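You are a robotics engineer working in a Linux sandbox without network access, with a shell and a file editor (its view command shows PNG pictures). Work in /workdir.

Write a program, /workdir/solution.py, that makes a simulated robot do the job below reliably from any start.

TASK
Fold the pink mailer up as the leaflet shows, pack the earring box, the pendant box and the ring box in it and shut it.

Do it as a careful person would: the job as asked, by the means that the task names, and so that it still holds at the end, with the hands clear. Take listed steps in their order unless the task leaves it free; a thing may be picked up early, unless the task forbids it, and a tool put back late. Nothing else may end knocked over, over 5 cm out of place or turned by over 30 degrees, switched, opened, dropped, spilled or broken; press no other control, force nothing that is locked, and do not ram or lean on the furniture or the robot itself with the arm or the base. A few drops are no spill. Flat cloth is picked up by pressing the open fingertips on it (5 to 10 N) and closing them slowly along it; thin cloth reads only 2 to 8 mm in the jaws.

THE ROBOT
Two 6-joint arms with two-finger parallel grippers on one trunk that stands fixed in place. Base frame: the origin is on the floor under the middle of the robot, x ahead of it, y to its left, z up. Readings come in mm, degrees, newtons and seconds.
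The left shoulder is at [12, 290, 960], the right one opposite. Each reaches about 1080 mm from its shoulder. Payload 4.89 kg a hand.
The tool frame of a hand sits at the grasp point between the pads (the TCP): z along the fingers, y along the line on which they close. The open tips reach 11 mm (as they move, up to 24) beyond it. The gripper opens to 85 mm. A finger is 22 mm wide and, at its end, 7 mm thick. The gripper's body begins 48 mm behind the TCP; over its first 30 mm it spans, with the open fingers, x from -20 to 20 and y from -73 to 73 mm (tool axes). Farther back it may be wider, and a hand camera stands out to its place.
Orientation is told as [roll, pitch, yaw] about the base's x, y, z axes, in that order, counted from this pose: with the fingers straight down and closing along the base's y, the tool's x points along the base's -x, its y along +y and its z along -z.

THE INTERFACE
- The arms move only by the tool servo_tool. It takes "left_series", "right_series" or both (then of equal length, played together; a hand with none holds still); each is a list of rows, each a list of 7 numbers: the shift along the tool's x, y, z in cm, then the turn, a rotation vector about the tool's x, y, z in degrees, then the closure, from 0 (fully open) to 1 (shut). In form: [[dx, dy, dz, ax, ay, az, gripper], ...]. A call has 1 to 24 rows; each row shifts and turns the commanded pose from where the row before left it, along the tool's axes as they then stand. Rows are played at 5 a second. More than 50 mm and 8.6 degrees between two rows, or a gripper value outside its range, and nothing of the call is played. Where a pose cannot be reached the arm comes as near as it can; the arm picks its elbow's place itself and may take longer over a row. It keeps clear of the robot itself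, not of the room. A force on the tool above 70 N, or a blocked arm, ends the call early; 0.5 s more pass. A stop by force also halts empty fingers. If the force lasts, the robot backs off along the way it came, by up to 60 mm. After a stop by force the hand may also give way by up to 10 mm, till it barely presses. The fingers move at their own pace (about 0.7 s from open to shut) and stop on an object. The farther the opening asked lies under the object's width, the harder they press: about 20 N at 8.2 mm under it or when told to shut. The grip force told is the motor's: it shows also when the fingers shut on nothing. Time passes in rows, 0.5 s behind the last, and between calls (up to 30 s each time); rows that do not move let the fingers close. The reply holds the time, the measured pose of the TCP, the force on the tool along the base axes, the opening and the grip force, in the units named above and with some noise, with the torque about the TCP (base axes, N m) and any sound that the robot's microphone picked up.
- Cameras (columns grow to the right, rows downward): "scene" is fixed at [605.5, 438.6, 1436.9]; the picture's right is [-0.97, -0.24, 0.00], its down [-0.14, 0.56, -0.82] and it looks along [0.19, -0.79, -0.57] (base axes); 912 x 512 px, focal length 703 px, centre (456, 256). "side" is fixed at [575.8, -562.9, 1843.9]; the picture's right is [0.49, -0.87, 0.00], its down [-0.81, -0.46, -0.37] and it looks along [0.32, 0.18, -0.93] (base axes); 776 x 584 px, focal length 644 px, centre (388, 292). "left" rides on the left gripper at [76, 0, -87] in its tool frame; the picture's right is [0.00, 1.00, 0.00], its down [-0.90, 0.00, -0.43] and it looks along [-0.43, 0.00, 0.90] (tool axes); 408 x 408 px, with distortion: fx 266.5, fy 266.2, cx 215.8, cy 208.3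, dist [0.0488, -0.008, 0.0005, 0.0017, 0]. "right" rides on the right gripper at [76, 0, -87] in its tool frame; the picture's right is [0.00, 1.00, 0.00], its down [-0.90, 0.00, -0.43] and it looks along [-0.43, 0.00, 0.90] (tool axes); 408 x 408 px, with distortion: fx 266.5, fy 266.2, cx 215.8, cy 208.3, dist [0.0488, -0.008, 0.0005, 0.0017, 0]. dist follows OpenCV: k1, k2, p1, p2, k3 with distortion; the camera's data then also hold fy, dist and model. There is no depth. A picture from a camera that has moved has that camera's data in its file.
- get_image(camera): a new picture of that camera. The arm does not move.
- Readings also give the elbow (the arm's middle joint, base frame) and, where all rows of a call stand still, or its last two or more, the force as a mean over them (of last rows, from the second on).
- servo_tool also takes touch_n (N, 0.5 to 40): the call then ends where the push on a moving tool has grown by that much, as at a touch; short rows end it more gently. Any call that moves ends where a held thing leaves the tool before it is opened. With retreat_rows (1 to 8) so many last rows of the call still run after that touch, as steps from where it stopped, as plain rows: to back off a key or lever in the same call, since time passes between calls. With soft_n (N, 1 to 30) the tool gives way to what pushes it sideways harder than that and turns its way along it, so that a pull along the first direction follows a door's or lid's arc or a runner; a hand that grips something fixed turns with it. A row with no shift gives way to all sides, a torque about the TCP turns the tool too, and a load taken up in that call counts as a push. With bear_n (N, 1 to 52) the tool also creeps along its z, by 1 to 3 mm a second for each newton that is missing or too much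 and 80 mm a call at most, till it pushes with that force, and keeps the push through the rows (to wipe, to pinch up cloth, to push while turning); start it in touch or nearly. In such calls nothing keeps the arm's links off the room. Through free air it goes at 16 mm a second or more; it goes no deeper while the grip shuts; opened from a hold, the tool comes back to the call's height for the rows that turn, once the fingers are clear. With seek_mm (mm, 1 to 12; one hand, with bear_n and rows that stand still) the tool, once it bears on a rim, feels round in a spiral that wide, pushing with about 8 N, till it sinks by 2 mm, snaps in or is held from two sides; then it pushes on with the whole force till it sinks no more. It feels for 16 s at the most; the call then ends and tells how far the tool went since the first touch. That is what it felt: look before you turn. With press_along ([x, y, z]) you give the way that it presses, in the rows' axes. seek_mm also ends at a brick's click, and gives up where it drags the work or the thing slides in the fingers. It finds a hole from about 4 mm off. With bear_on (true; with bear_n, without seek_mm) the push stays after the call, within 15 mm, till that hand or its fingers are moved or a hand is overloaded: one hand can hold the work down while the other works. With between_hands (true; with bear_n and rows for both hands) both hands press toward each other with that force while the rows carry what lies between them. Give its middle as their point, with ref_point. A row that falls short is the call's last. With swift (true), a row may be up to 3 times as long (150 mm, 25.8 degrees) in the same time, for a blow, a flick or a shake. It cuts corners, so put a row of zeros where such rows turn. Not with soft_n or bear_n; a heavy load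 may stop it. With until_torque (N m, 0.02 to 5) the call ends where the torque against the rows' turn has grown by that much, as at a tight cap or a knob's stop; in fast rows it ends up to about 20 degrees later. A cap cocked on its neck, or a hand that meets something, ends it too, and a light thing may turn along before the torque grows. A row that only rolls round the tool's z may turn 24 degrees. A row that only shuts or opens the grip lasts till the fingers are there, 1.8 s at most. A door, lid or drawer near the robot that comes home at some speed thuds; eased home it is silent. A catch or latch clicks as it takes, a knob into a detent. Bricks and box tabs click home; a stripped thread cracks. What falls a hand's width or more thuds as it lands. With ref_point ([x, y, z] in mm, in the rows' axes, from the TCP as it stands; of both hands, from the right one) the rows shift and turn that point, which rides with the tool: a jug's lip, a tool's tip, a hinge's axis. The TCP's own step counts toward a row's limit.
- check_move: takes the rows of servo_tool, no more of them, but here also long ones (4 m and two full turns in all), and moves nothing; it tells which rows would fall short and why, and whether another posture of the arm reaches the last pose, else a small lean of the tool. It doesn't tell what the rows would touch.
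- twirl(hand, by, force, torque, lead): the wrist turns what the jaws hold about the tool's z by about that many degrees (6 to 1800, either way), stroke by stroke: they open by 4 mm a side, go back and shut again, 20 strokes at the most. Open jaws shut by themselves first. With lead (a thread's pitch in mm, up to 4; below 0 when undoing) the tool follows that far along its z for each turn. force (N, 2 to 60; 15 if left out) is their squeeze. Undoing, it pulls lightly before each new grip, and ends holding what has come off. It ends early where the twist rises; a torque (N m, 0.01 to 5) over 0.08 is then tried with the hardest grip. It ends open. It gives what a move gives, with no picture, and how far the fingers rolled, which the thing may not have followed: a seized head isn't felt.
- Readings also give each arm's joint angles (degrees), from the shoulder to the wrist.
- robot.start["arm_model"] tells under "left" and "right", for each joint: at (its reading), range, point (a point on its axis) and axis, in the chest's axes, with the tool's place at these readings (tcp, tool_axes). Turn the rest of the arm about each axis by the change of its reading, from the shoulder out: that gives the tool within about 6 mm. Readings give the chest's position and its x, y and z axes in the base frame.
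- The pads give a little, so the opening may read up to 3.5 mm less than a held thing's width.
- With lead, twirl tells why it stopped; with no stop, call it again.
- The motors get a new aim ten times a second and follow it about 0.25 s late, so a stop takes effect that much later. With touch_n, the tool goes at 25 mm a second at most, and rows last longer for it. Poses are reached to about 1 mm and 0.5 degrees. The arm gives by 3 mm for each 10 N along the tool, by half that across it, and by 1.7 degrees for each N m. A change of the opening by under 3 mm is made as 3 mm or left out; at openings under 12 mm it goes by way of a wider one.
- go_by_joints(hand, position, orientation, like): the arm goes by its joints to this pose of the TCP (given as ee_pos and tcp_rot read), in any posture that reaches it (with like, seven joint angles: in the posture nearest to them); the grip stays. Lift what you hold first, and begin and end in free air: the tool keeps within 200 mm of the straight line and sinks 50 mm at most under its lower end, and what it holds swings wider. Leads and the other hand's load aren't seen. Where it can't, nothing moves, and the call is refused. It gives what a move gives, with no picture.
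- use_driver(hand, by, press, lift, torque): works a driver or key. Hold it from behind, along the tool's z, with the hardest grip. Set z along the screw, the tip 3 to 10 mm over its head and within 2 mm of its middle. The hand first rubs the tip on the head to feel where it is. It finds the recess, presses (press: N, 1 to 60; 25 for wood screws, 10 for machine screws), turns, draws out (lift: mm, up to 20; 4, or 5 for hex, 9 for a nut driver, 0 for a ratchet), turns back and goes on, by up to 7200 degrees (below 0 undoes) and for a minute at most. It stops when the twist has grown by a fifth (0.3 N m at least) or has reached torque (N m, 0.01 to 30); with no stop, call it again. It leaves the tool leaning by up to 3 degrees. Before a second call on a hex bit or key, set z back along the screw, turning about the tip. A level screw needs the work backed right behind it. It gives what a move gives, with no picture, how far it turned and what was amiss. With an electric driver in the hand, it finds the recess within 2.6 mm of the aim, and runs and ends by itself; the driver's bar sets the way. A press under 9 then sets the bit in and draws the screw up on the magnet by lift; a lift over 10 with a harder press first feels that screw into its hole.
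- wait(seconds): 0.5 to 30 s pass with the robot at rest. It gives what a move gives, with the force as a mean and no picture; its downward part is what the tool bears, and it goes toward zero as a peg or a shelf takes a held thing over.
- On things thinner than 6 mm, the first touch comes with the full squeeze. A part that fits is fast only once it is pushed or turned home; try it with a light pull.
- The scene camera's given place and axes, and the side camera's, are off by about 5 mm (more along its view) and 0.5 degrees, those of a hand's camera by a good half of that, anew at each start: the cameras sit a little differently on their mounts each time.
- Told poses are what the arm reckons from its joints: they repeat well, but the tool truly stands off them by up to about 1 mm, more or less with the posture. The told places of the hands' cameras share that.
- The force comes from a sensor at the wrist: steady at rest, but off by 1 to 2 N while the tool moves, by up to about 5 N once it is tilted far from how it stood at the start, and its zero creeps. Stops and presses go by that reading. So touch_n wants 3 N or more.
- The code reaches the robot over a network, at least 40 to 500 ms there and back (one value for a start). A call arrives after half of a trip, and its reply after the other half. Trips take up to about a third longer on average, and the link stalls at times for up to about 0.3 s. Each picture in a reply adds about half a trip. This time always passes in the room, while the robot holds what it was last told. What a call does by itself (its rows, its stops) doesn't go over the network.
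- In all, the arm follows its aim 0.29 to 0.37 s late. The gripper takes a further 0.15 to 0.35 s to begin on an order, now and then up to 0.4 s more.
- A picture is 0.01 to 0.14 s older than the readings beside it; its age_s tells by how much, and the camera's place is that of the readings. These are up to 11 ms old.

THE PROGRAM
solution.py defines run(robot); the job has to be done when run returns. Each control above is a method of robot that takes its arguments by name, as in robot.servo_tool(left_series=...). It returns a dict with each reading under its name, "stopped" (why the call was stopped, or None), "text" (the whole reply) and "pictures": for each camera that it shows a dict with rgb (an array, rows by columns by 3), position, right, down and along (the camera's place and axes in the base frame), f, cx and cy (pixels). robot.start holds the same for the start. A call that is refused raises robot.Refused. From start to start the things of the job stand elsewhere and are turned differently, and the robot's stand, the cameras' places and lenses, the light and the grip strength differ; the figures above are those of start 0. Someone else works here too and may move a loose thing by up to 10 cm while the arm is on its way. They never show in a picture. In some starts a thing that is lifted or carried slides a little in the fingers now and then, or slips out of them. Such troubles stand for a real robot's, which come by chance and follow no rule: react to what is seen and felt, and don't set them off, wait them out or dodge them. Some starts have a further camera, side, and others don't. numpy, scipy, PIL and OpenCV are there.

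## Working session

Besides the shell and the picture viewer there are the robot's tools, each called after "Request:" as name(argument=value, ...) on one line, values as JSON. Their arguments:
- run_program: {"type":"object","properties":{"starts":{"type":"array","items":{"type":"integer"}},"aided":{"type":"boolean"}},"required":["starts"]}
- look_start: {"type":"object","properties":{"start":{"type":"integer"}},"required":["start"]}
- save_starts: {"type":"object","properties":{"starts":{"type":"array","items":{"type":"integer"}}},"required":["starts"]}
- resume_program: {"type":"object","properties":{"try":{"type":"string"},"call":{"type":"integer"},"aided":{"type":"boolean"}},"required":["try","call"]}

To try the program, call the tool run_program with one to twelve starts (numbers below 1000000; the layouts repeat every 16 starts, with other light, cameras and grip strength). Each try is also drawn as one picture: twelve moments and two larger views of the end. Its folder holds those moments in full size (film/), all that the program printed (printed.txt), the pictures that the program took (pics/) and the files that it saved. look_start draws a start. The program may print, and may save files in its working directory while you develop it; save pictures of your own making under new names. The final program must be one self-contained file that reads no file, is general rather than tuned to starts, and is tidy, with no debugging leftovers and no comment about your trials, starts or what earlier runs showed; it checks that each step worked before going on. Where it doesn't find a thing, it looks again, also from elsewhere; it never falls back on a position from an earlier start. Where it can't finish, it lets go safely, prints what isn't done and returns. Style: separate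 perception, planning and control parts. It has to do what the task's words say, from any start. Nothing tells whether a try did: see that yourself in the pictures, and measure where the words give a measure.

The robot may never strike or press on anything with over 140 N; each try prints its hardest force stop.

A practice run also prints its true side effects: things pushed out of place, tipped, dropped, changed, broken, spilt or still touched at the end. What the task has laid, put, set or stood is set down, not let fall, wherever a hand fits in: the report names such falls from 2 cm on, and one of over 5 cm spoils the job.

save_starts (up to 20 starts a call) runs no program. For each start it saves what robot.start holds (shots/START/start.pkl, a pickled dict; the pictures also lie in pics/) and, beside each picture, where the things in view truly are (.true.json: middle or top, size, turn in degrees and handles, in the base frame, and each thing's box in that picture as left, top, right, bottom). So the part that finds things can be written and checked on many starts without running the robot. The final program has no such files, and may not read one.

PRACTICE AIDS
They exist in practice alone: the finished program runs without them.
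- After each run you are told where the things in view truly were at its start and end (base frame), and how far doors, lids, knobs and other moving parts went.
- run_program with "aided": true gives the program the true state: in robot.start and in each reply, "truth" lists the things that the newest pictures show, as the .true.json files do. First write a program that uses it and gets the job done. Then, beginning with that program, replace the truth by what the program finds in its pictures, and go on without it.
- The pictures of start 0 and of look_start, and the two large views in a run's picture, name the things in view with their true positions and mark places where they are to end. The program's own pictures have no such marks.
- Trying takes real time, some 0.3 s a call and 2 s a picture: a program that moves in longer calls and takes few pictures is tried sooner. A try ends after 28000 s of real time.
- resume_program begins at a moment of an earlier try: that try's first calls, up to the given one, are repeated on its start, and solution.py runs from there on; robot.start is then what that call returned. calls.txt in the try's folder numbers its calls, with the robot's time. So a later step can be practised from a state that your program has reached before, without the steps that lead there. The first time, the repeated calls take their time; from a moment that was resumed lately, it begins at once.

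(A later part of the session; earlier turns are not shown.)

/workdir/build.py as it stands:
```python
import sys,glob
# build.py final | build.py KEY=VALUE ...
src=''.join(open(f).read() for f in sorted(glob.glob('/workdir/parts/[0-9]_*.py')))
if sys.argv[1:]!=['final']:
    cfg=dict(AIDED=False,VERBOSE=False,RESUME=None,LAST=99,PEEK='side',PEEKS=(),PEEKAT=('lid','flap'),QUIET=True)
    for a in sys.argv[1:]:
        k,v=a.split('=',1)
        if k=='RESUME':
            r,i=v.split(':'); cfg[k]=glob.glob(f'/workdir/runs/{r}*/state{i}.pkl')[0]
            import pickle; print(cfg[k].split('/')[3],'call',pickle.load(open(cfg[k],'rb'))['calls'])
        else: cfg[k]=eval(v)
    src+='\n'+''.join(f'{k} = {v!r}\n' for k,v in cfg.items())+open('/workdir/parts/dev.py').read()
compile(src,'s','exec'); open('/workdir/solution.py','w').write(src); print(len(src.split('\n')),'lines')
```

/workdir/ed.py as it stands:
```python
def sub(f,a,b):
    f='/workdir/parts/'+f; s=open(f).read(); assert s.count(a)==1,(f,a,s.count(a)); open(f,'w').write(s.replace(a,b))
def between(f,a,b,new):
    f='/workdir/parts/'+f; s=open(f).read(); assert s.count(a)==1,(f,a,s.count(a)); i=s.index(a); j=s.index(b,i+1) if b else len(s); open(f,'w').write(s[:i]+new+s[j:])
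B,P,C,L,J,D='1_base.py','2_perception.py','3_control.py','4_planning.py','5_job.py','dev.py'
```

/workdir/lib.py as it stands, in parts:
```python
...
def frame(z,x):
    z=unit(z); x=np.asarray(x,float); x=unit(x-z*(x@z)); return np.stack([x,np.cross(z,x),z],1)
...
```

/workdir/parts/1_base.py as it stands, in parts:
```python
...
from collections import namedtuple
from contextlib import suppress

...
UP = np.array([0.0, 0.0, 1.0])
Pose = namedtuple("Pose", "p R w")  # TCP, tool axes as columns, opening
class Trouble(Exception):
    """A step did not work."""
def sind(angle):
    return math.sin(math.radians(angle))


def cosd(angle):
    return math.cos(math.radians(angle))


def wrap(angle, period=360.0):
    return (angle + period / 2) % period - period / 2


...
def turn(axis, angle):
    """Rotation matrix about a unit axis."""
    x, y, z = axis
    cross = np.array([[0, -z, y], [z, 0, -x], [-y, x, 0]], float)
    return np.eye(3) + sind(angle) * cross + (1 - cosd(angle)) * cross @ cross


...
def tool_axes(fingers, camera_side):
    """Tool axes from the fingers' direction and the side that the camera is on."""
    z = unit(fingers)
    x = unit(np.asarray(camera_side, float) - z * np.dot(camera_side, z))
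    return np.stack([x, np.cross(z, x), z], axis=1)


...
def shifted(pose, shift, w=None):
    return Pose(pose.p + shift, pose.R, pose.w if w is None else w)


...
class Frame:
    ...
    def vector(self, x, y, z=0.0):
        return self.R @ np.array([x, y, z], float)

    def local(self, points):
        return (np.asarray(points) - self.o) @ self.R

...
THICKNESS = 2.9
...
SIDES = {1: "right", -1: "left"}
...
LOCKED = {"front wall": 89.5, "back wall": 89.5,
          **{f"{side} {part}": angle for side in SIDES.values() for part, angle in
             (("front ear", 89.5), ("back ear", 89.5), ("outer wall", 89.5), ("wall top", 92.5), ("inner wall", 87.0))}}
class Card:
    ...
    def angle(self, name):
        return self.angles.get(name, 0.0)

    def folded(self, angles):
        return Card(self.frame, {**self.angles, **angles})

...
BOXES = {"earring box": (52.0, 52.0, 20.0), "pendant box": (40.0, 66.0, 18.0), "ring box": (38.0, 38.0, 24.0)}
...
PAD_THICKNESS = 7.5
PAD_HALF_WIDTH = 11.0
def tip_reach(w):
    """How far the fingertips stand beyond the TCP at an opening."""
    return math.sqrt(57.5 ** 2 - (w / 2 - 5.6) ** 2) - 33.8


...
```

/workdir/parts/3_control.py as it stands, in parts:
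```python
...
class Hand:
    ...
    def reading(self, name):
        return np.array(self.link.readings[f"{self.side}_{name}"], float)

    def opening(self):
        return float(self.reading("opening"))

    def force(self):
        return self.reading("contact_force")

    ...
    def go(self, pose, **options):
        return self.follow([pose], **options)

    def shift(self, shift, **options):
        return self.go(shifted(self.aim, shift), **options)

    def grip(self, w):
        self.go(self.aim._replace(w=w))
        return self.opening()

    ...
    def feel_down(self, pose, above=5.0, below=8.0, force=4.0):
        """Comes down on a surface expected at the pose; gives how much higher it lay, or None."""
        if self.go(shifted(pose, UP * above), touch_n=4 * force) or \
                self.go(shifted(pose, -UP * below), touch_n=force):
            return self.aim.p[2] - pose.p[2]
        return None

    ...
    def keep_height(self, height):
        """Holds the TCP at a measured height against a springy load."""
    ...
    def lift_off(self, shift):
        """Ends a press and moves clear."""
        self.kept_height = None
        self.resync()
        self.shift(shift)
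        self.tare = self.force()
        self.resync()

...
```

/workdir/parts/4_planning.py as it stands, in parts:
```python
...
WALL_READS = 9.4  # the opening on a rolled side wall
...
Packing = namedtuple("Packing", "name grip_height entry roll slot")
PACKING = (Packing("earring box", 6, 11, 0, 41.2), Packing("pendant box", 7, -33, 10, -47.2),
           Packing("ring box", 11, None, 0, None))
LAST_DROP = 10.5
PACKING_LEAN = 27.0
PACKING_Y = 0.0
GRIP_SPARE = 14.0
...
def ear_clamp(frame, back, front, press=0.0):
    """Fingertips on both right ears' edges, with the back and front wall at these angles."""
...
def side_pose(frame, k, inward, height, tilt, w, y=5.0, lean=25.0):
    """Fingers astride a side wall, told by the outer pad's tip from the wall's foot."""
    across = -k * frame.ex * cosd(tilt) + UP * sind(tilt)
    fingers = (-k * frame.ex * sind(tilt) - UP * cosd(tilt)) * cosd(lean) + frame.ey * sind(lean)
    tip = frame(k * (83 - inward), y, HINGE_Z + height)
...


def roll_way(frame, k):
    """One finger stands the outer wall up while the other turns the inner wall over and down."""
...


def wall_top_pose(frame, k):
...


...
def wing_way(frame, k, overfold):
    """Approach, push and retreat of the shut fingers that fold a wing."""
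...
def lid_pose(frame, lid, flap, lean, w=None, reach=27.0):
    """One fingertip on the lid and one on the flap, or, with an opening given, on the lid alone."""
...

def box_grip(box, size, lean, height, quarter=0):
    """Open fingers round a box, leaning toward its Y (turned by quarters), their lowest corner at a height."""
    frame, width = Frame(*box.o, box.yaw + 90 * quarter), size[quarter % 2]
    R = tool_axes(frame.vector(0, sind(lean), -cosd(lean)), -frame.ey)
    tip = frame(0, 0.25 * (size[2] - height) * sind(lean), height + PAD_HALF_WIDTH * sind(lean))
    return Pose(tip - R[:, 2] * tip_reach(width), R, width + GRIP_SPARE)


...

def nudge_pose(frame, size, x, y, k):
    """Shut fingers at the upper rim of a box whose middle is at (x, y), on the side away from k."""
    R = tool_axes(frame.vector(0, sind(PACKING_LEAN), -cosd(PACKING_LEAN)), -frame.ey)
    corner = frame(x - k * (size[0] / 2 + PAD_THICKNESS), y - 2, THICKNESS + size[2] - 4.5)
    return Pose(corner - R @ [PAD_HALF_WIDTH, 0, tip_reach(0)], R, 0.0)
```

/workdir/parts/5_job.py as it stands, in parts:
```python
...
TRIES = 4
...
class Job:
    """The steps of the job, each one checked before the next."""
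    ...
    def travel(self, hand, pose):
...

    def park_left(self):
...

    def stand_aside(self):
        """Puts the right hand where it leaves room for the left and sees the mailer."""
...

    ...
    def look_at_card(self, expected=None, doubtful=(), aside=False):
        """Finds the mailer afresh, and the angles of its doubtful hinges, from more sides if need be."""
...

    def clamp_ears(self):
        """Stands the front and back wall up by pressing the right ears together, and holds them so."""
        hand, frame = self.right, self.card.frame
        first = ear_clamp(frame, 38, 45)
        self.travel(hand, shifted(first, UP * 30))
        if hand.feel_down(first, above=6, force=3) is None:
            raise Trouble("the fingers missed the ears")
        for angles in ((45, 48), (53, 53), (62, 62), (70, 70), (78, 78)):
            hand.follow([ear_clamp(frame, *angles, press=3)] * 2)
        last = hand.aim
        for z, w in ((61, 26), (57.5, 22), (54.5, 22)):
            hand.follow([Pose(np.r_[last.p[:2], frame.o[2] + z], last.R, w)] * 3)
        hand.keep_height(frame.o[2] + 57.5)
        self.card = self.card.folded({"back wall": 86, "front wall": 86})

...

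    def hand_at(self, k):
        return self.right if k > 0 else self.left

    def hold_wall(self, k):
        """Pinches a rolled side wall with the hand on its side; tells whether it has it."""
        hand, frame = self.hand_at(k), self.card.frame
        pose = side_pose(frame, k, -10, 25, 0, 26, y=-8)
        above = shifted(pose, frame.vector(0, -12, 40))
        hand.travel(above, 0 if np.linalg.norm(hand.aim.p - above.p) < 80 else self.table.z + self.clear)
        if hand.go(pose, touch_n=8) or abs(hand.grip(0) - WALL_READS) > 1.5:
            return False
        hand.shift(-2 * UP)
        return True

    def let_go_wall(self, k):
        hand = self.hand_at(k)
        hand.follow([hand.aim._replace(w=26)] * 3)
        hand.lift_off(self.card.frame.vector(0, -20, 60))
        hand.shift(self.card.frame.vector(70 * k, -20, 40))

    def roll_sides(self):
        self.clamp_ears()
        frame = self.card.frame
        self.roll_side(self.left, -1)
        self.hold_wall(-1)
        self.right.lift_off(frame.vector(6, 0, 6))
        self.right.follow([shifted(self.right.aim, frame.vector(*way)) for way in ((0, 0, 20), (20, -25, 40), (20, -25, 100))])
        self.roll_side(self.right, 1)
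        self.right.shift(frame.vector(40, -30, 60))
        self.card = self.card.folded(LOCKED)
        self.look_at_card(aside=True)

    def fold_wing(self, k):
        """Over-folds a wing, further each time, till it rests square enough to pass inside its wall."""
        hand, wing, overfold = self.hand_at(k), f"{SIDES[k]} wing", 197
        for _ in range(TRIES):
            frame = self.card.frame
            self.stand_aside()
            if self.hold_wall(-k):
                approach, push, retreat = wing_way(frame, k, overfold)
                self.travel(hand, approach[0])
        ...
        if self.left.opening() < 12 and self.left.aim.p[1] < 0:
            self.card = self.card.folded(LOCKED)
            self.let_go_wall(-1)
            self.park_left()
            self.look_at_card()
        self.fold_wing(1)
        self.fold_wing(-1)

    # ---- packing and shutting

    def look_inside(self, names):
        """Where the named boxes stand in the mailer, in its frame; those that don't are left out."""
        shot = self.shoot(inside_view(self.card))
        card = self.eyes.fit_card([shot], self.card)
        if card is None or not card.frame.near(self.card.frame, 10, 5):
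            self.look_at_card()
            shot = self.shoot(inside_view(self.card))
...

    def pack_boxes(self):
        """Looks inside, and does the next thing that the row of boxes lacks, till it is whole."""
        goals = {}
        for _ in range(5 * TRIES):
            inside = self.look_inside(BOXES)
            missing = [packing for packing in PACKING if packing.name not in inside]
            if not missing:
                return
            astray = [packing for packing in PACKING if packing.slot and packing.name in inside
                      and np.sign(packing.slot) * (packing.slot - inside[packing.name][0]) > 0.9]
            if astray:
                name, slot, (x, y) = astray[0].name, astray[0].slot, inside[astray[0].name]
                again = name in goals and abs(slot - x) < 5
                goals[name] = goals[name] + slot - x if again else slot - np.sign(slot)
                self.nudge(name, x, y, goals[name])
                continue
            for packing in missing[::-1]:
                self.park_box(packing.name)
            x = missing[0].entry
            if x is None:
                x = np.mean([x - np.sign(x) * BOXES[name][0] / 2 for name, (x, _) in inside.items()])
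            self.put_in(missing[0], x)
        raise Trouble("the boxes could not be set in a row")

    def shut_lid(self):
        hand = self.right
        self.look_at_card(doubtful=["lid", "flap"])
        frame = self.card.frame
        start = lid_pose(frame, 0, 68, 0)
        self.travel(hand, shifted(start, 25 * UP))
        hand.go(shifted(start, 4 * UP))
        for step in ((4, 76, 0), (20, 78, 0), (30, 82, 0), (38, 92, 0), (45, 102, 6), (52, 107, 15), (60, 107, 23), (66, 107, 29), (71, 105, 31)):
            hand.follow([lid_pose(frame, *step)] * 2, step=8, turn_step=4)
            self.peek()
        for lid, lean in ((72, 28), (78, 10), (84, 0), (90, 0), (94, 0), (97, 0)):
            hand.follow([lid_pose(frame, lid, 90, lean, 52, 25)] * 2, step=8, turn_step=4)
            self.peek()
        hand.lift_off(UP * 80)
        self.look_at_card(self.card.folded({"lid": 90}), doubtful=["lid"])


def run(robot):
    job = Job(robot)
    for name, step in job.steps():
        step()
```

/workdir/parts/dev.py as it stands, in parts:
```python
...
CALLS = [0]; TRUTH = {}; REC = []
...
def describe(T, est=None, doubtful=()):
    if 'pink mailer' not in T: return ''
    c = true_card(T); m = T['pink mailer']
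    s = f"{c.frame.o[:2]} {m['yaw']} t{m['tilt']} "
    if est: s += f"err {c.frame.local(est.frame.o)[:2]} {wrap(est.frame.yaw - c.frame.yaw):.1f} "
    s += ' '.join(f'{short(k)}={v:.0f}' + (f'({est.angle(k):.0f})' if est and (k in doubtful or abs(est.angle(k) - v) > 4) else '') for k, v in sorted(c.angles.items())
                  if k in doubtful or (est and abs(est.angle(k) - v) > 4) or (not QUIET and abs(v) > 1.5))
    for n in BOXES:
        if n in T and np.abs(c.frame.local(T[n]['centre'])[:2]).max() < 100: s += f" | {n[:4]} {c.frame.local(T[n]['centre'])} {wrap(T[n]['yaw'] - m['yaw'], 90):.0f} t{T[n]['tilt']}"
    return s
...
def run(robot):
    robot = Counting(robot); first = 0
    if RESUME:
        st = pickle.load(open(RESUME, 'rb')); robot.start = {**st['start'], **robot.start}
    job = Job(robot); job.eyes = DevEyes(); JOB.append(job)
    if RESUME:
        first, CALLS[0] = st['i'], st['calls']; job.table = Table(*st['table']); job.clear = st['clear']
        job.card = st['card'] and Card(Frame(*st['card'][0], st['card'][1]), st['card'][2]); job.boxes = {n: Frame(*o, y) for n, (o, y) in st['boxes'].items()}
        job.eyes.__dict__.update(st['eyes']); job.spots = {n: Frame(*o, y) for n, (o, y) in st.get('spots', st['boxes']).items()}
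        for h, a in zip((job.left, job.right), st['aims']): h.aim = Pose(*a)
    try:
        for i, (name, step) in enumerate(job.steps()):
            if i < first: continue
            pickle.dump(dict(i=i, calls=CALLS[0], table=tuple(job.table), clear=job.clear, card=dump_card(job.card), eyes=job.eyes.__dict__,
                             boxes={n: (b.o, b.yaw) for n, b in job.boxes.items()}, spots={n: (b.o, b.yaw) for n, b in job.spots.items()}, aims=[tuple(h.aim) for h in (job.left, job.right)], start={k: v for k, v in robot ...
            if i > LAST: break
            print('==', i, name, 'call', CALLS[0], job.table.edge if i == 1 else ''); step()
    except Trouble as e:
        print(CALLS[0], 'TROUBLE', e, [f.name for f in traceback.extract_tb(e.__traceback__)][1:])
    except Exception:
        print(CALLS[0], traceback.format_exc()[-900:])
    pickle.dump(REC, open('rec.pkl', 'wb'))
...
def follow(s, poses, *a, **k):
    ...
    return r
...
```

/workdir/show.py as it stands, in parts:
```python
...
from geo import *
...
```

Request:
resume_program(try="058_start0", call=399, aided=true)

```text
start 0: the program ran to its end; ended at 885 s after 22 calls; force stops 0; side effects: none; picture: runs/061_start0/film.png
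truly, at the start (base frame, mm): pink mailer middle [824.0, -364.0, 741.0], turned -86.0 degrees; earring box middle [960.0, -184.0, 750.0], turned 140.0 degrees; pink mailer inside top [828.0, -364.0, 743.0], turned -86.0 degrees; pendant box middle [887.0, -96.0, 749.0], turned 177.0 degrees; ring box middle [795.0, -104.0, 752.0], turned 12.0 degrees; polish jar middle [755.0, 15.0, 760.0], turned -90.0 degrees; cleaner bottle middle [755.0, -42.0, 773.0], turned -90.0 degrees; pink mailer front wall middle [751.0, -370.0, 741.0], turned to 0.0 degrees (shut 90.0, open 0.0); pink mailer right front ear middle [760.0, -470.0, 741.0], turned to -0.0 degrees (shut 90.0, open 0.0); pink mailer left front ear middle [744.0, -269.0, 741.0], turned to -0.0 degrees (shut 90.0, open 0.0); wax stick middle [813.0, 15.0, 763.0], turned -90.0 degrees; ear back tin middle [817.0, -42.0, 760.0], turned -90.0 degrees; dusting brush middle [865.0, 15.0, 772.0], turned -90.0 degrees; pink mailer right outer wall middle [832.0, -472.0, 741.0], turned to -0.0 degrees (shut 90.0, open 0.0); pink mailer left outer wall middle [815.0, -257.0, 741.0], turned to -0.0 degrees (shut 90.0, open 0.0); pink mailer right wall top middle [834.0, -499.0, 741.0], turned to -0.0 degrees (shut 90.0, open 0.0)
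truly, at the end (base frame, mm): pink mailer middle [707.0, -339.0, 741.0], turned -91.0 degrees; earring box middle [709.0, -380.0, 753.0], turned 179.0 degrees; pink mailer inside top [711.0, -339.0, 743.0], turned -91.0 degrees; pendant box middle [708.0, -291.0, 752.0], turned 90.0 degrees; ring box middle [709.0, -334.0, 755.0], turned 0.0 degrees; pink mailer tuck flap middle [741.0, -339.0, 893.0], turned to 67.5 degrees (shut 90.0, open 0.0); pink mailer lid middle [758.0, -339.0, 837.0], turned to -1.3 degrees (shut 90.0, open 0.0); pink mailer left lid wing middle [742.0, -268.0, 838.0], turned to 92.7 degrees (shut 90.0, open 0.0); pink mailer right lid wing middle [740.0, -410.0, 838.0], turned to 93.8 degrees (shut 90.0, open 0.0); pink mailer front wall middle [658.0, -338.0, 765.0], turned to 89.7 degrees (shut 90.0, open 0.0); pink mailer left wall top middle [708.0, -258.0, 789.0], turned to 91.2 degrees (shut 90.0, open 0.0); pink mailer right wall top middle [706.0, -419.0, 789.0], turned to 92.5 degrees (shut 90.0, open 0.0); pink mailer left inner wall middle [708.0, -262.0, 766.0], turned to 87.9 degrees (shut 90.0, open 0.0); pink mailer right inner wall middle [706.0, -415.0, 766.0], turned to 86.6 degrees (shut 90.0, open 0.0); pink mailer left outer wall middle [708.0, -255.0, 766.0], turned to 89.4 degrees (shut 90.0, open 0.0); pink mailer back wall middle [756.0, -339.0, 766.0], turned to 89.4 degrees (shut 90.0, open 0.0)
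truly, parts that move: pink mailer front wall turns from 90 (shut) to 0 (open) degrees: 0 at the start, 0 to 89.7 on the way, 89.7 at the end; pink mailer right front ear turns from 90 (shut) to 0 (open) degrees: -0 at the start, -0 to -0 on the way, -0 at the end; pink mailer left front ear turns from 90 (shut) to 0 (open) degrees: -0 at the start, -0 to -0 on the way, -0 at the end; pink mailer right outer wall turns from 90 (shut) to 0 (open) degrees: -0 at the start, -0 to 89.4 on the way, 89.4 at the end; pink mailer left outer wall turns from 90 (shut) to 0 (open) degrees: -0 at the start, -0 to 89.4 on the way, 89.4 at the end; pink mailer right wall top turns from 90 (shut) to 0 (open) degrees: -0 at the start, -0 to 92.5 on the way, 92.5 at the end; pink mailer tuck flap turns from 90 (shut) to 0 (open) degrees: 67.5 at the start, 67.5 to 67.5 on the way, 67.5 at the end; pink mailer lid turns from 90 (shut) to 0 (open) degrees: -1.3 at the start, -1.3 to -1.3 on the way, -1.3 at the end
== 9 shutting the lid call 399 
401 card 0.94 [ 707. -339.] -91.0 t0 err [1.7 1.2] 0.4  | earr [42.   2.7 13. ] 0 t0 | pend [-48.    1.2  12. ] 1 t0 | ring [-5.1  2.9 15. ] 1 t0
401 ring 0.87 [ 709.5 -336.5] (array([-0.5, -2.5]), 0.0) 0
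{'earring box': (np.float64(42.04063032764701), np.float64(1.515874359541835)), 'pendant box': (np.float64(-47.95208000543832), np.float64(0.3434465769484317)), 'ring box': (np.float64(-4.209502685328688), np.float64(1.2918290916703945))}
0.5594833902503069 [ 1.9 -0.3  1.4]
[ 1.5 -0.5  2.8]
[ 1.6 -2.2  3. ]
411 card 0.94 [ 707. -335.] -91.0 t0 err [0.9 1.2] 0.4  | earr [41.   2.7 13. ] 0 t0 | pend [-48.    0.2  12. ] 1 t0 | ring [-5.   1.9 15. ] 1 t0
{'earring box': (np.float64(41.81540432258562), np.float64(1.2188925756561715)), 'pendant box': (np.float64(-47.93016850208573), np.float64(0.3274564469224667)), 'ring box': (np.float64(-4.437280481931559), np.float64(1.259492747894632))}
0.5594816162812322 [0.5 0.3 1.2]
[ 0.7 -0.5  0.7]
[0.6 1.2 3. ]
421 card 0.93 [ 707. -339.] -91.0 t0 err [0.7 1.2] 0.5  | earr [41.   2.7 13. ] 0 t0 | pend [-48.    0.2  12. ] 1 t0 | ring [-5.   1.9 15. ] 1 t0
{'earring box': (np.float64(42.03172364295107), np.float64(1.1881949176093214)), 'pendant box': (np.float64(-47.96706307945276), np.float64(0.658205771241342)), 'ring box': (np.float64(-4.470863302441058), np.float64(1.2851865989286864))}
```

```bash
cd /workdir; cat > parts/6_exp.py <<'E'

def _exp(self):
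    hand = self.right
    for i in range(2):
        inside = self.look_inside(BOXES); print(np.array(list(inside.values())).T)
        x, y = inside["ring box"]; frame = self.card.frame
        R = turn(frame.ey, -1.8) @ tool_axes(frame.vector(0, sind(PACKING_LEAN), -cosd(PACKING_LEAN)), -frame.ey)
        def at(w): return Pose(frame(x, y + 2, THICKNESS + 19) - R @ [-PAD_HALF_WIDTH, 0, tip_reach(w)], R, w)
        print(R[:, 1], frame.ex)
        pose = at(60)
        pose = Pose(frame(x, y - 2, THICKNESS + 19) - R @ [PAD_HALF_WIDTH, 0, tip_reach(60)], R, 60)
        hand.travel(shifted(pose, frame.vector(0, -20, 60)), 0)
        hand.go(shifted(pose, 12 * UP))
        print(hand.feel_down(pose, force=4), hand.force(), hand.reading("torque") * 1000)
        hand.follow([shifted(hand.aim, -1.0 * UP)] * 2); print(hand.force(), hand.reading("torque") * 1000)
        for w in (56, 52, 48):
            hand.follow([shifted(hand.aim, 0.3 * UP, w)] * 2); print(hand.opening(), hand.force(), hand.reading("torque") * 1000)
        hand.lift_off(frame.vector(0, -10, 50)); hand.shift(frame.vector(0, -40, 40))
    print(np.array(list(self.look_inside(BOXES).values())).T)
Job.shut_lid = _exp
E
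python3 build.py RESUME=058:9
```

```text
058_start0 call 399
1805 lines
```

Request:
resume_program(try="058_start0", call=399, aided=true)

```text
start 0: the program ran to its end; ended at 890 s after 26 calls; force stops 0; side effects: none; picture: runs/062_start0/film.png
truly, at the start (base frame, mm): pink mailer middle [824.0, -364.0, 741.0], turned -86.0 degrees; earring box middle [960.0, -184.0, 750.0], turned 140.0 degrees; pink mailer inside top [828.0, -364.0, 743.0], turned -86.0 degrees; pendant box middle [887.0, -96.0, 749.0], turned 177.0 degrees; ring box middle [795.0, -104.0, 752.0], turned 12.0 degrees; polish jar middle [755.0, 15.0, 760.0], turned -90.0 degrees; cleaner bottle middle [755.0, -42.0, 773.0], turned -90.0 degrees; pink mailer front wall middle [751.0, -370.0, 741.0], turned to 0.0 degrees (shut 90.0, open 0.0); pink mailer right front ear middle [760.0, -470.0, 741.0], turned to -0.0 degrees (shut 90.0, open 0.0); pink mailer left front ear middle [744.0, -269.0, 741.0], turned to -0.0 degrees (shut 90.0, open 0.0); wax stick middle [813.0, 15.0, 763.0], turned -90.0 degrees; ear back tin middle [817.0, -42.0, 760.0], turned -90.0 degrees; dusting brush middle [865.0, 15.0, 772.0], turned -90.0 degrees; pink mailer right outer wall middle [832.0, -472.0, 741.0], turned to -0.0 degrees (shut 90.0, open 0.0); pink mailer left outer wall middle [815.0, -257.0, 741.0], turned to -0.0 degrees (shut 90.0, open 0.0); pink mailer right wall top middle [834.0, -499.0, 741.0], turned to -0.0 degrees (shut 90.0, open 0.0)
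truly, at the end (base frame, mm): pink mailer middle [707.0, -337.0, 741.0], turned -91.0 degrees; earring box middle [710.0, -376.0, 753.0], turned 179.0 degrees; pink mailer inside top [711.0, -337.0, 743.0], turned -91.0 degrees; pendant box middle [709.0, -292.0, 752.0], turned 89.0 degrees; ring box middle [710.0, -331.0, 755.0], turned -1.0 degrees; pink mailer tuck flap middle [741.0, -337.0, 893.0], turned to 67.5 degrees (shut 90.0, open 0.0); pink mailer lid middle [758.0, -337.0, 837.0], turned to -1.3 degrees (shut 90.0, open 0.0); pink mailer right lid wing middle [740.0, -408.0, 838.0], turned to 93.8 degrees (shut 90.0, open 0.0); pink mailer left lid wing middle [742.0, -266.0, 838.0], turned to 92.6 degrees (shut 90.0, open 0.0); pink mailer front wall middle [658.0, -336.0, 765.0], turned to 89.7 degrees (shut 90.0, open 0.0); pink mailer right wall top middle [706.0, -417.0, 789.0], turned to 92.5 degrees (shut 90.0, open 0.0); pink mailer left wall top middle [708.0, -257.0, 789.0], turned to 91.2 degrees (shut 90.0, open 0.0); pink mailer right inner wall middle [706.0, -413.0, 766.0], turned to 86.6 degrees (shut 90.0, open 0.0); pink mailer left inner wall middle [708.0, -260.0, 766.0], turned to 87.9 degrees (shut 90.0, open 0.0); pink mailer back wall middle [756.0, -337.0, 766.0], turned to 89.4 degrees (shut 90.0, open 0.0); pink mailer right outer wall middle [706.0, -420.0, 766.0], turned to 89.4 degrees (shut 90.0, open 0.0)
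truly, parts that move: pink mailer front wall turns from 90 (shut) to 0 (open) degrees: 0 at the start, 0 to 89.7 on the way, 89.7 at the end; pink mailer right front ear turns from 90 (shut) to 0 (open) degrees: -0 at the start, -0 to -0 on the way, -0 at the end; pink mailer left front ear turns from 90 (shut) to 0 (open) degrees: -0 at the start, -0 to -0 on the way, -0 at the end; pink mailer right outer wall turns from 90 (shut) to 0 (open) degrees: -0 at the start, -0 to 89.4 on the way, 89.4 at the end; pink mailer left outer wall turns from 90 (shut) to 0 (open) degrees: -0 at the start, -0 to 89.4 on the way, 89.4 at the end; pink mailer right wall top turns from 90 (shut) to 0 (open) degrees: -0 at the start, -0 to 92.5 on the way, 92.5 at the end; pink mailer tuck flap turns from 90 (shut) to 0 (open) degrees: 67.5 at the start, 67.5 to 67.5 on the way, 67.5 at the end; pink mailer lid turns from 90 (shut) to 0 (open) degrees: -1.3 at the start, -1.3 to -1.3 on the way, -1.3 at the end
== 9 shutting the lid call 399 
401 card 0.94 [ 707. -339.] -91.0 t0 err [1.7 1.2] 0.4  | earr [42.   2.7 13. ] 0 t0 | pend [-48.    1.2  12. ] 1 t0 | ring [-5.1  2.9 15. ] 1 t0
401 ring 0.87 [ 709.5 -336.5] (array([-0.5, -2.5]), 0.0) 0
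[[ 42.  -48.   -4.2]
 [  1.5   0.3   1.3]]
[ 0.  1. -0.] [-0. -1.  0.]
0.4679702059883084 [2.  0.  0.7] [ 40. 130.  20.]
[1.  0.2 2.3] [30. 30.  0.]
57.1 [ 0.7 -0.3  3.5] [20. 80. 40.]
52.9 [ 1.2 -0.8  3. ] [20. 70. 50.]
48.4 [ 0.8 -0.8  4.2] [-40.  90.  10.]
413 card 0.95 [ 707. -338.] -91.0 t0 err [1.1 1.2] 0.4  | earr [38.9  3.7 13. ] 0 t0 | pend [-45.    1.2  12. ] 0 t0 | ring [-6.1  2.9 15. ] 0 t0
[[ 39.6 -44.7  -5.4]
 [  2.5   0.5   1.5]]
[ 0.  1. -0.] [-0. -1.  0.]
0.7679687979903065 [ 1.  -0.5  1.4] [120.  90.  70.]
[ 2.2 -0.5  2.6] [240.  20.  90.]
56.8 [ 0.3 -0.3  4.3] [50. 30. 60.]
52.9 [-0.2 -0.3  4.3] [50. 20. 70.]
48.7 [0.3 1.  4.6] [-120.  -40.   10.]
425 card 0.94 [ 707. -337.] -91.0 t0 err [1.  1.4] 0.4  | earr [38.9  3.7 13. ] 0 t0 | pend [-45.    1.2  12. ] 0 t0 | ring [-6.1  2.9 15. ] 0 t0
[[ 39.2 -45.   -5.8]
 [  2.2   0.7   1.5]]
```

```bash
cd /workdir; rm parts/6_exp.py; python3 - <<'E'
from ed import *
sub(L,'11, 0, 41.2)','11, 0, 42.5)'); sub(L,'10, -47.2)','10, -48.5)')
sub(L,'LAST_DROP = 10.5\n','LAST_DROP = 10.5\nROW_REACH = 66.5  # the wings come down just beyond this\n')
between(L,'def nudge_pose(',None,'''def packing_axes(frame):
    return tool_axes(frame.vector(0, sind(PACKING_LEAN), -cosd(PACKING_LEAN)), -frame.ey)


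def nudge_pose(frame, size, x, y, k):
    """Shut fingers at the upper rim of a box whose middle is at (x, y), on the side away from k."""
    R = packing_axes(frame)
    corner = frame(x - k * (size[0] / 2 + PAD_THICKNESS), y - 2, THICKNESS + size[2] - 4.5)
    return Pose(corner - R @ [PAD_HALF_WIDTH, 0, tip_reach(0)], R, 0.0)


def closing_up_pose(frame, x, y, w):
    """Open fingertips on the tops of the two outer boxes, either side of the middle one at (x, y)."""
    right, left = (BOXES[packing.name][2] for packing in PACKING[:2])
    R = turn(frame.ey, math.degrees((left - right) / 65)) @ packing_axes(frame)
    return Pose(frame(x, y - 2, THICKNESS + (left + right) / 2) - R @ [PAD_HALF_WIDTH, 0, tip_reach(w)], R, w)


''')
sub(J,'''    def pack_boxes(self):
''','''    def close_up_row(self, x, y):
        """Draws the outer boxes against the middle one at (x, y), out of the wings' way."""
        hand, frame = self.right, self.card.frame
        start = closing_up_pose(frame, x, y, 62)
        hand.travel(shifted(start, frame.vector(0, -20, 60)), 0)
        hand.go(shifted(start, UP * 12))
        found = hand.feel_down(start, below=4)
        if found is not None and abs(found) < 3:
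            for w in (62, 58, 54, 50):
                hand.follow([shifted(closing_up_pose(frame, x, y, w), UP * (found - 1.8))] * 2)
        hand.lift_off(frame.vector(0, -10, 50))
        hand.shift(frame.vector(0, -40, 40))

    def pack_boxes(self):
''')
sub(J,'''            if not missing:
                return
''','''            if not missing:
                if max(abs(x) + BOXES[name][0] / 2 for name, (x, _) in inside.items()) < ROW_REACH:
                    return
                self.close_up_row(*inside[PACKING[-1].name])
                continue
''')
sub(J,'[0]) > 0.9]','[0]) > 1.8]')
sub(J,'else slot - np.sign(slot)','else slot + np.sign(slot)')
sub(D,"first, CALLS[0] = st['i'], st['calls']","first, CALLS[0] = FIRST or st['i'], st['calls']")
sub(D,"        if n in T and np.abs(c.frame.local(T[n]['centre'])[:2]).max() < 100","        if est and n in T and np.abs(c.frame.local(T[n]['centre'])[:2]).max() < 100")
sub(D,"{c.frame.local(T[n]['centre'])} {wrap(T[n]['yaw'] - m['yaw'], 90):.0f} t{T[n]['tilt']}","{c.frame.local(T[n]['centre'])[:2].round()} {wrap(T[n]['yaw'] - m['yaw'], 90):.0f}{' t%d' % T[n]['tilt'] if T[n]['tilt'] else ''}")
E
sed -i 's/QUIET=True)/QUIET=True,FIRST=0)/' build.py
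python3 build.py RESUME=058:9 FIRST=8 "PEEK='side'" "PEEKAT=('lid','flap')"
```

```text
058_start0 call 399
1814 lines
```

Request:
resume_program(try="058_start0", call=399, aided=true)

```text
start 0: the program ran to its end; ended at 916 s after 55 calls; force stops 0; side effects: none; picture: runs/063_start0/film.png
truly, at the start (base frame, mm): pink mailer middle [824.0, -364.0, 741.0], turned -86.0 degrees; earring box middle [960.0, -184.0, 750.0], turned 140.0 degrees; pink mailer inside top [828.0, -364.0, 743.0], turned -86.0 degrees; pendant box middle [887.0, -96.0, 749.0], turned 177.0 degrees; ring box middle [795.0, -104.0, 752.0], turned 12.0 degrees; polish jar middle [755.0, 15.0, 760.0], turned -90.0 degrees; cleaner bottle middle [755.0, -42.0, 773.0], turned -90.0 degrees; pink mailer front wall middle [751.0, -370.0, 741.0], turned to 0.0 degrees (shut 90.0, open 0.0); pink mailer right front ear middle [760.0, -470.0, 741.0], turned to -0.0 degrees (shut 90.0, open 0.0); pink mailer left front ear middle [744.0, -269.0, 741.0], turned to -0.0 degrees (shut 90.0, open 0.0); wax stick middle [813.0, 15.0, 763.0], turned -90.0 degrees; ear back tin middle [817.0, -42.0, 760.0], turned -90.0 degrees; dusting brush middle [865.0, 15.0, 772.0], turned -90.0 degrees; pink mailer right outer wall middle [832.0, -472.0, 741.0], turned to -0.0 degrees (shut 90.0, open 0.0); pink mailer left outer wall middle [815.0, -257.0, 741.0], turned to -0.0 degrees (shut 90.0, open 0.0); pink mailer right wall top middle [834.0, -499.0, 741.0], turned to -0.0 degrees (shut 90.0, open 0.0)
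truly, at the end (base frame, mm): pink mailer inside top [703.0, -339.0, 743.0], turned -91.0 degrees; pink mailer right wall top middle [697.0, -419.0, 789.0], turned to 92.5 degrees (shut 90.0, open 0.0); pink mailer right lid wing middle [698.0, -410.0, 770.0], turned to 93.8 degrees (shut 90.0, open 0.0); pink mailer right outer wall middle [697.0, -422.0, 766.0], turned to 89.4 degrees (shut 90.0, open 0.0); pink mailer right inner wall middle [697.0, -415.0, 766.0], turned to 86.7 degrees (shut 90.0, open 0.0); pink mailer lid middle [699.0, -339.0, 787.0], turned to 91.5 degrees (shut 90.0, open 0.0); pink mailer front wall middle [649.0, -338.0, 765.0], turned to 89.2 degrees (shut 90.0, open 0.0); pink mailer tuck flap middle [652.0, -338.0, 764.0], turned to 88.0 degrees (shut 90.0, open 0.0); pink mailer back wall middle [747.0, -339.0, 766.0], turned to 91.3 degrees (shut 90.0, open 0.0); pink mailer left wall top middle [700.0, -259.0, 789.0], turned to 91.2 degrees (shut 90.0, open 0.0); pink mailer left lid wing middle [700.0, -268.0, 770.0], turned to 92.6 degrees (shut 90.0, open 0.0); pink mailer left inner wall middle [700.0, -262.0, 766.0], turned to 88.0 degrees (shut 90.0, open 0.0); pink mailer left outer wall middle [700.0, -255.0, 766.0], turned to 89.4 degrees (shut 90.0, open 0.0); polish jar middle [755.0, 15.0, 760.0], turned -90.0 degrees; cleaner bottle middle [755.0, -42.0, 773.0], turned -90.0 degrees; wax stick middle [813.0, 15.0, 763.0], turned -90.0 degrees
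truly, parts that move: pink mailer front wall turns from 90 (shut) to 0 (open) degrees: 0 at the start, 0 to 89.7 on the way, 89.2 at the end; pink mailer right front ear turns from 90 (shut) to 0 (open) degrees: -0 at the start, -0 to 89.4 on the way, 89.4 at the end; pink mailer left front ear turns from 90 (shut) to 0 (open) degrees: -0 at the start, -0 to -0 on the way, -0 at the end; pink mailer right outer wall turns from 90 (shut) to 0 (open) degrees: -0 at the start, -0 to 89.4 on the way, 89.4 at the end; pink mailer left outer wall turns from 90 (shut) to 0 (open) degrees: -0 at the start, -0 to 89.4 on the way, 89.4 at the end; pink mailer right wall top turns from 90 (shut) to 0 (open) degrees: -0 at the start, -0 to 92.5 on the way, 92.5 at the end; pink mailer tuck flap turns from 90 (shut) to 0 (open) degrees: 67.5 at the start, 67.5 to 114.2 on the way, 88 at the end; pink mailer lid turns from 90 (shut) to 0 (open) degrees: -1.3 at the start, -1.3 to 91.5 on the way, 91.5 at the end
== 8 packing the boxes call 399 
401 card 0.94 [ 707. -339.] -91.0 t0 err [1.7 1.2] 0.4  | earr [42.  3.] 0 | pend [-48.   1.] 1 | ring [-5.  3.] 1
401 ring 0.87 [ 709.5 -336.5] (array([-0.5, -2.5]), 0.0) 0
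413 card 0.94 [ 707. -339.] -91.0 t0 err [1.1 1.1] 0.5  | earr [39.  3.] 0 | pend [-45.   1.] 0 | ring [-6.  3.] 0
== 9 shutting the lid call 413 
417 card 0.87 [ 707. -339.] -91.0 t0 err [0.8 0.3] 0.1 flap=68(70) lid=-1(-2) | earr [39.  3.] 0 | pend [-45.   1.] 0 | ring [-6.  3.] 0
421 peek [ 707. -339.] -91.0 t0 flap=81 lid=2 F [0.6 0.2 2.6] 26.0
423 peek [ 707. -339.] -91.0 t0 flap=83 lid=15 F [ 1.4 -0.3  3.5] 30.0
425 peek [ 704. -339.] -91.0 t0 flap=91 lid=23 F [0.9 0.  4.6] 33.3
427 peek [ 704. -339.] -91.0 t0 flap=100 lid=30 F [-0.6  0.7  5.3] 37.5
429 peek [ 704. -339.] -91.0 t0 flap=110 lid=38 F [-0.3  0.4  5.4] 37.2
431 peek [ 704. -339.] -91.0 t0 flap=114 lid=46 F [0.6 0.2 4.3] 35.6
433 peek [ 706. -339.] -91.0 t0 flap=113 lid=55 F [0.1 0.3 3.3] 35.6
435 peek [ 706. -339.] -91.0 t0 flap=112 lid=61 F [1.2 0.4 2.1] 36.1
437 peek [ 708. -340.] -91.0 t0 flap=109 lid=68 F [-0.8  0.   3.8] 36.1
439 peek [ 699. -339.] -91.0 t0 flap=103 lid=66 F [ 2.2 -1.   2.1] 53.2
441 peek [ 699. -339.] -91.0 t0 flap=101 lid=73 F [ 0.9 -0.8  2.9] 53.2
443 peek [ 699. -339.] -91.0 t0 flap=97 lid=81 F [-0.9 -1.1  2.8] 52.9
445 peek [ 699. -339.] -91.0 t0 flap=91 lid=89 F [-0.3 -0.4  2.3] 52.9
447 peek [ 699. -339.] -91.0 t0 flap=88 lid=92 F [ 0.4 -0.5  5.4] 53.2
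449 peek [ 699. -339.] -91.0 t0 flap=88 lid=92 F [ 1.9 -0.4 10.3] 55.2
454 card 0.89 [ 699. -339.] -91.0 t0 err [ 0.8 -0.1] 0.3 flap=88(70) lid=92(105) | earr [40.  3.] 0 | pend [-47.   0.] 0 | ring [-7.  2.] 0
```

```bash
cd /workdir; P=[700,-339,780] W=330 N=3 S=420 python3 show.py 063 side:0 side:5 side:8 side:9 right:-2 right:-1
```

```text
(no output)
```

View /workdir/pics/a.png

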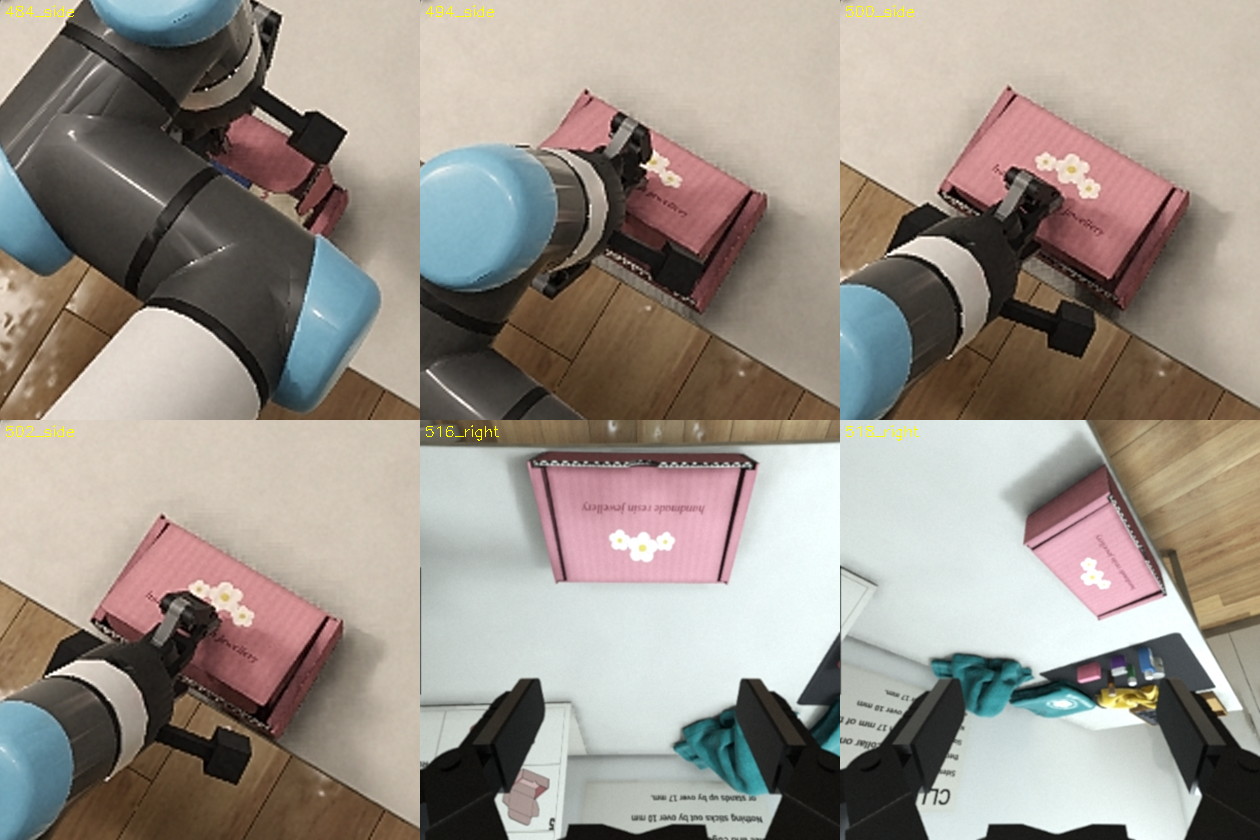

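```bash
cd /workdir; python3 - <<'E'
from ed import *
sub(B,'import suppress','import contextmanager, suppress')
sub(L,'def box_grip(','''def lid_way(frame, lid):
    """The fingers astride the flap's crease bring the lid down from an angle and squeeze the flap in behind
    the front wall.  Then the hand stands up, and its rear finger presses the lid home."""
    steps = ((4, 76, 0), (20, 78, 0), (30, 82, 0), (38, 92, 0), (45, 101, 6), (52, 106, 15), (60, 106, 23),
             (66, 106, 29), (73, 105, 32))
    tuck = [lid_pose(frame, *step) for step in ((lid, 68, max(0, lid - 56)), *steps) if step[0] >= lid]
    w = tuck[-1].w
    press = [lid_pose(frame, angle, 90, lean, w, 26) for angle, lean in ((77, 18), (81, 4), (86, 0), (91, 0), (96, 0))]
    return tuck + press if lid < 64 else press


def box_grip(''')
between(J,'    def clamp_ears(self):','    # ---- packing','''    def hand_at(self, k):
        return self.right if k > 0 else self.left

    @contextmanager
    def ears_clamped(self):
        """The right hand stands the front and back wall up by their ears and holds them so; tells if it does."""
        hand, frame = self.right, self.card.frame
        first = ear_clamp(frame, 38, 45)
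        self.travel(hand, shifted(first, UP * 30))
        found = hand.feel_down(first, above=6, force=3)
        if found is None or found > 9:
            hand.lift_off(UP * 60)
            yield False
            return
        for angles in ((45, 48), (53, 53), (62, 62), (70, 70), (78, 78)):
            hand.follow([ear_clamp(frame, *angles, press=3)] * 2)
        for z, w in ((61, 26), (57.5, 22), (54.5, 22)):
            hand.follow([Pose(np.r_[hand.aim.p[:2], frame.o[2] + z], hand.aim.R, w)] * 3)
        hand.keep_height(frame.o[2] + 57.5)
        yield (hand.force() - hand.tare)[2] > 4
        self.park_left()
        hand.lift_off(frame.vector(6, 0, 6))
        hand.follow([shifted(hand.aim, frame.vector(*way)) for way in ((0, 0, 20), (20, -25, 40), (20, -25, 100))])

    @contextmanager
    def wall_held(self, k):
        """The hand on that side pinches a rolled side wall; tells if it has it."""
        hand, frame = self.hand_at(k), self.card.frame
        pose = side_pose(frame, k, -10, 25, 0, 26, y=-8)
        if k < 0:
            self.stand_aside()
        self.travel(hand, shifted(pose, frame.vector(0, -12, 40)))
        held = not hand.go(pose, touch_n=8) and abs(hand.grip(0) - WALL_READS) < 1.5
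        if held:
            hand.shift(-2 * UP)
        yield held
        self.stand_aside() if k < 0 else self.park_left()
        hand.follow([hand.aim._replace(w=26)] * 3)
        hand.lift_off(frame.vector(0, -20, 60))
        hand.shift(frame.vector(70 * k, -20, 40))
        if k < 0:
            self.park_left()

    def roll_over(self, k):
        """Rolls a side wall over the ears, and presses its tab into the floor; tells whether that clicked."""
        hand, frame = self.hand_at(k), self.card.frame
        way = roll_way(frame, k)
        self.travel(hand, shifted(way[0], frame.vector(40 * k, 0, 110)))
        hand.follow([shifted(way[0], frame.vector(40 * k, 0)), way[0]])
        self.link.sounds.clear()
        hand.follow(way[1:], step=12, turn_step=5)
        hand.follow([side_pose(frame, k, -1.5, 13, 0, 14)] * 3)
        hand.follow([side_pose(frame, k, -1.5, 14.5, 0, 9.7)._replace(w=0)] * 4)
        hand.shift(-5 * UP)
        hand.follow([side_pose(frame, k, -3, 14, 0, 20)] * 2 + [side_pose(frame, k, -8, 60, 0, 26)])
        top = wall_top_pose(frame, k)
        hand.follow([shifted(top, 8.5 * UP)] * 4)
        hand.follow([shifted(top, -9.5 * UP)] * 2, step=3)
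        hand.lift_off(UP * 20)
        hand.shift(frame.vector(40 * k, -30, 60))
        return "click" in " ".join(self.link.sounds)

    def roll_side(self, k):
        """Rolls a side wall till it is heard and seen to be locked."""
        side = SIDES[k]
        locks = {name: angle for name, angle in LOCKED.items() if side in name or name in ("back wall", "front wall")}
        for _ in range(TRIES):
            with self.ears_clamped() if k < 0 else self.wall_held(-1) as held:
                clicked = held and self.roll_over(k)
            self.look_at_card(self.card.folded(locks if clicked else {}),
                              doubtful=[f"{side} outer wall", "back wall", "front wall"])
            if clicked and self.card.angle(f"{side} outer wall") > 80:
                if k > 0:
                    self.card = self.card.folded(LOCKED)
                return
        raise Trouble(f"the {side} wall does not lock")

    def roll_sides(self):
        self.roll_side(-1)
        self.roll_side(1)

    def fold_wing(self, k):
        """Over-folds a wing, further each time, till it rests square enough to pass inside its wall."""
        hand, wing, overfold = self.hand_at(k), f"{SIDES[k]} wing", 198
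        for _ in range(TRIES):
            with self.wall_held(-k) as held:
                if held:
                    approach, push, retreat = wing_way(self.card.frame, k, overfold)
                    self.travel(hand, approach[0])
                    hand.follow(approach[1:])
                    hand.follow(push, step=10)
                    hand.follow(retreat, step=10)
                    self.card, overfold = self.card.folded({wing: 90}), overfold + 3
            self.look_at_card(doubtful=[wing])
            if self.card.angle(wing) > 89.5:
                return
        raise Trouble(f"the {wing} does not stay folded")

    def fold_wings(self):
        self.fold_wing(1)
        self.fold_wing(-1)

''')
between(J,'    def shut_lid(self):',None,'''    def shut_lid(self):
        hand = self.right
        self.look_at_card(doubtful=["lid"])
        for _ in range(TRIES):
            way = lid_way(self.card.frame, self.card.angle("lid"))
            self.travel(hand, shifted(way[0], -25 * way[0].R[:, 2]))
            hand.go(shifted(way[0], -4 * way[0].R[:, 2]))
            for pose in way[1:]:
                hand.follow([pose] * 2, step=8, turn_step=4)
            hand.lift_off(UP * 80)
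            self.look_at_card(self.card.folded({"lid": 90, "flap": 88}), doubtful=["lid"])
            if self.card.angle("lid") > 87:
                return
        raise Trouble("the lid does not stay shut")


def run(robot):
    job = Job(robot)
    for name, step in job.steps():
        step()
''')
E
python3 build.py "PEEKS=[]"
```

```text
1827 lines
```

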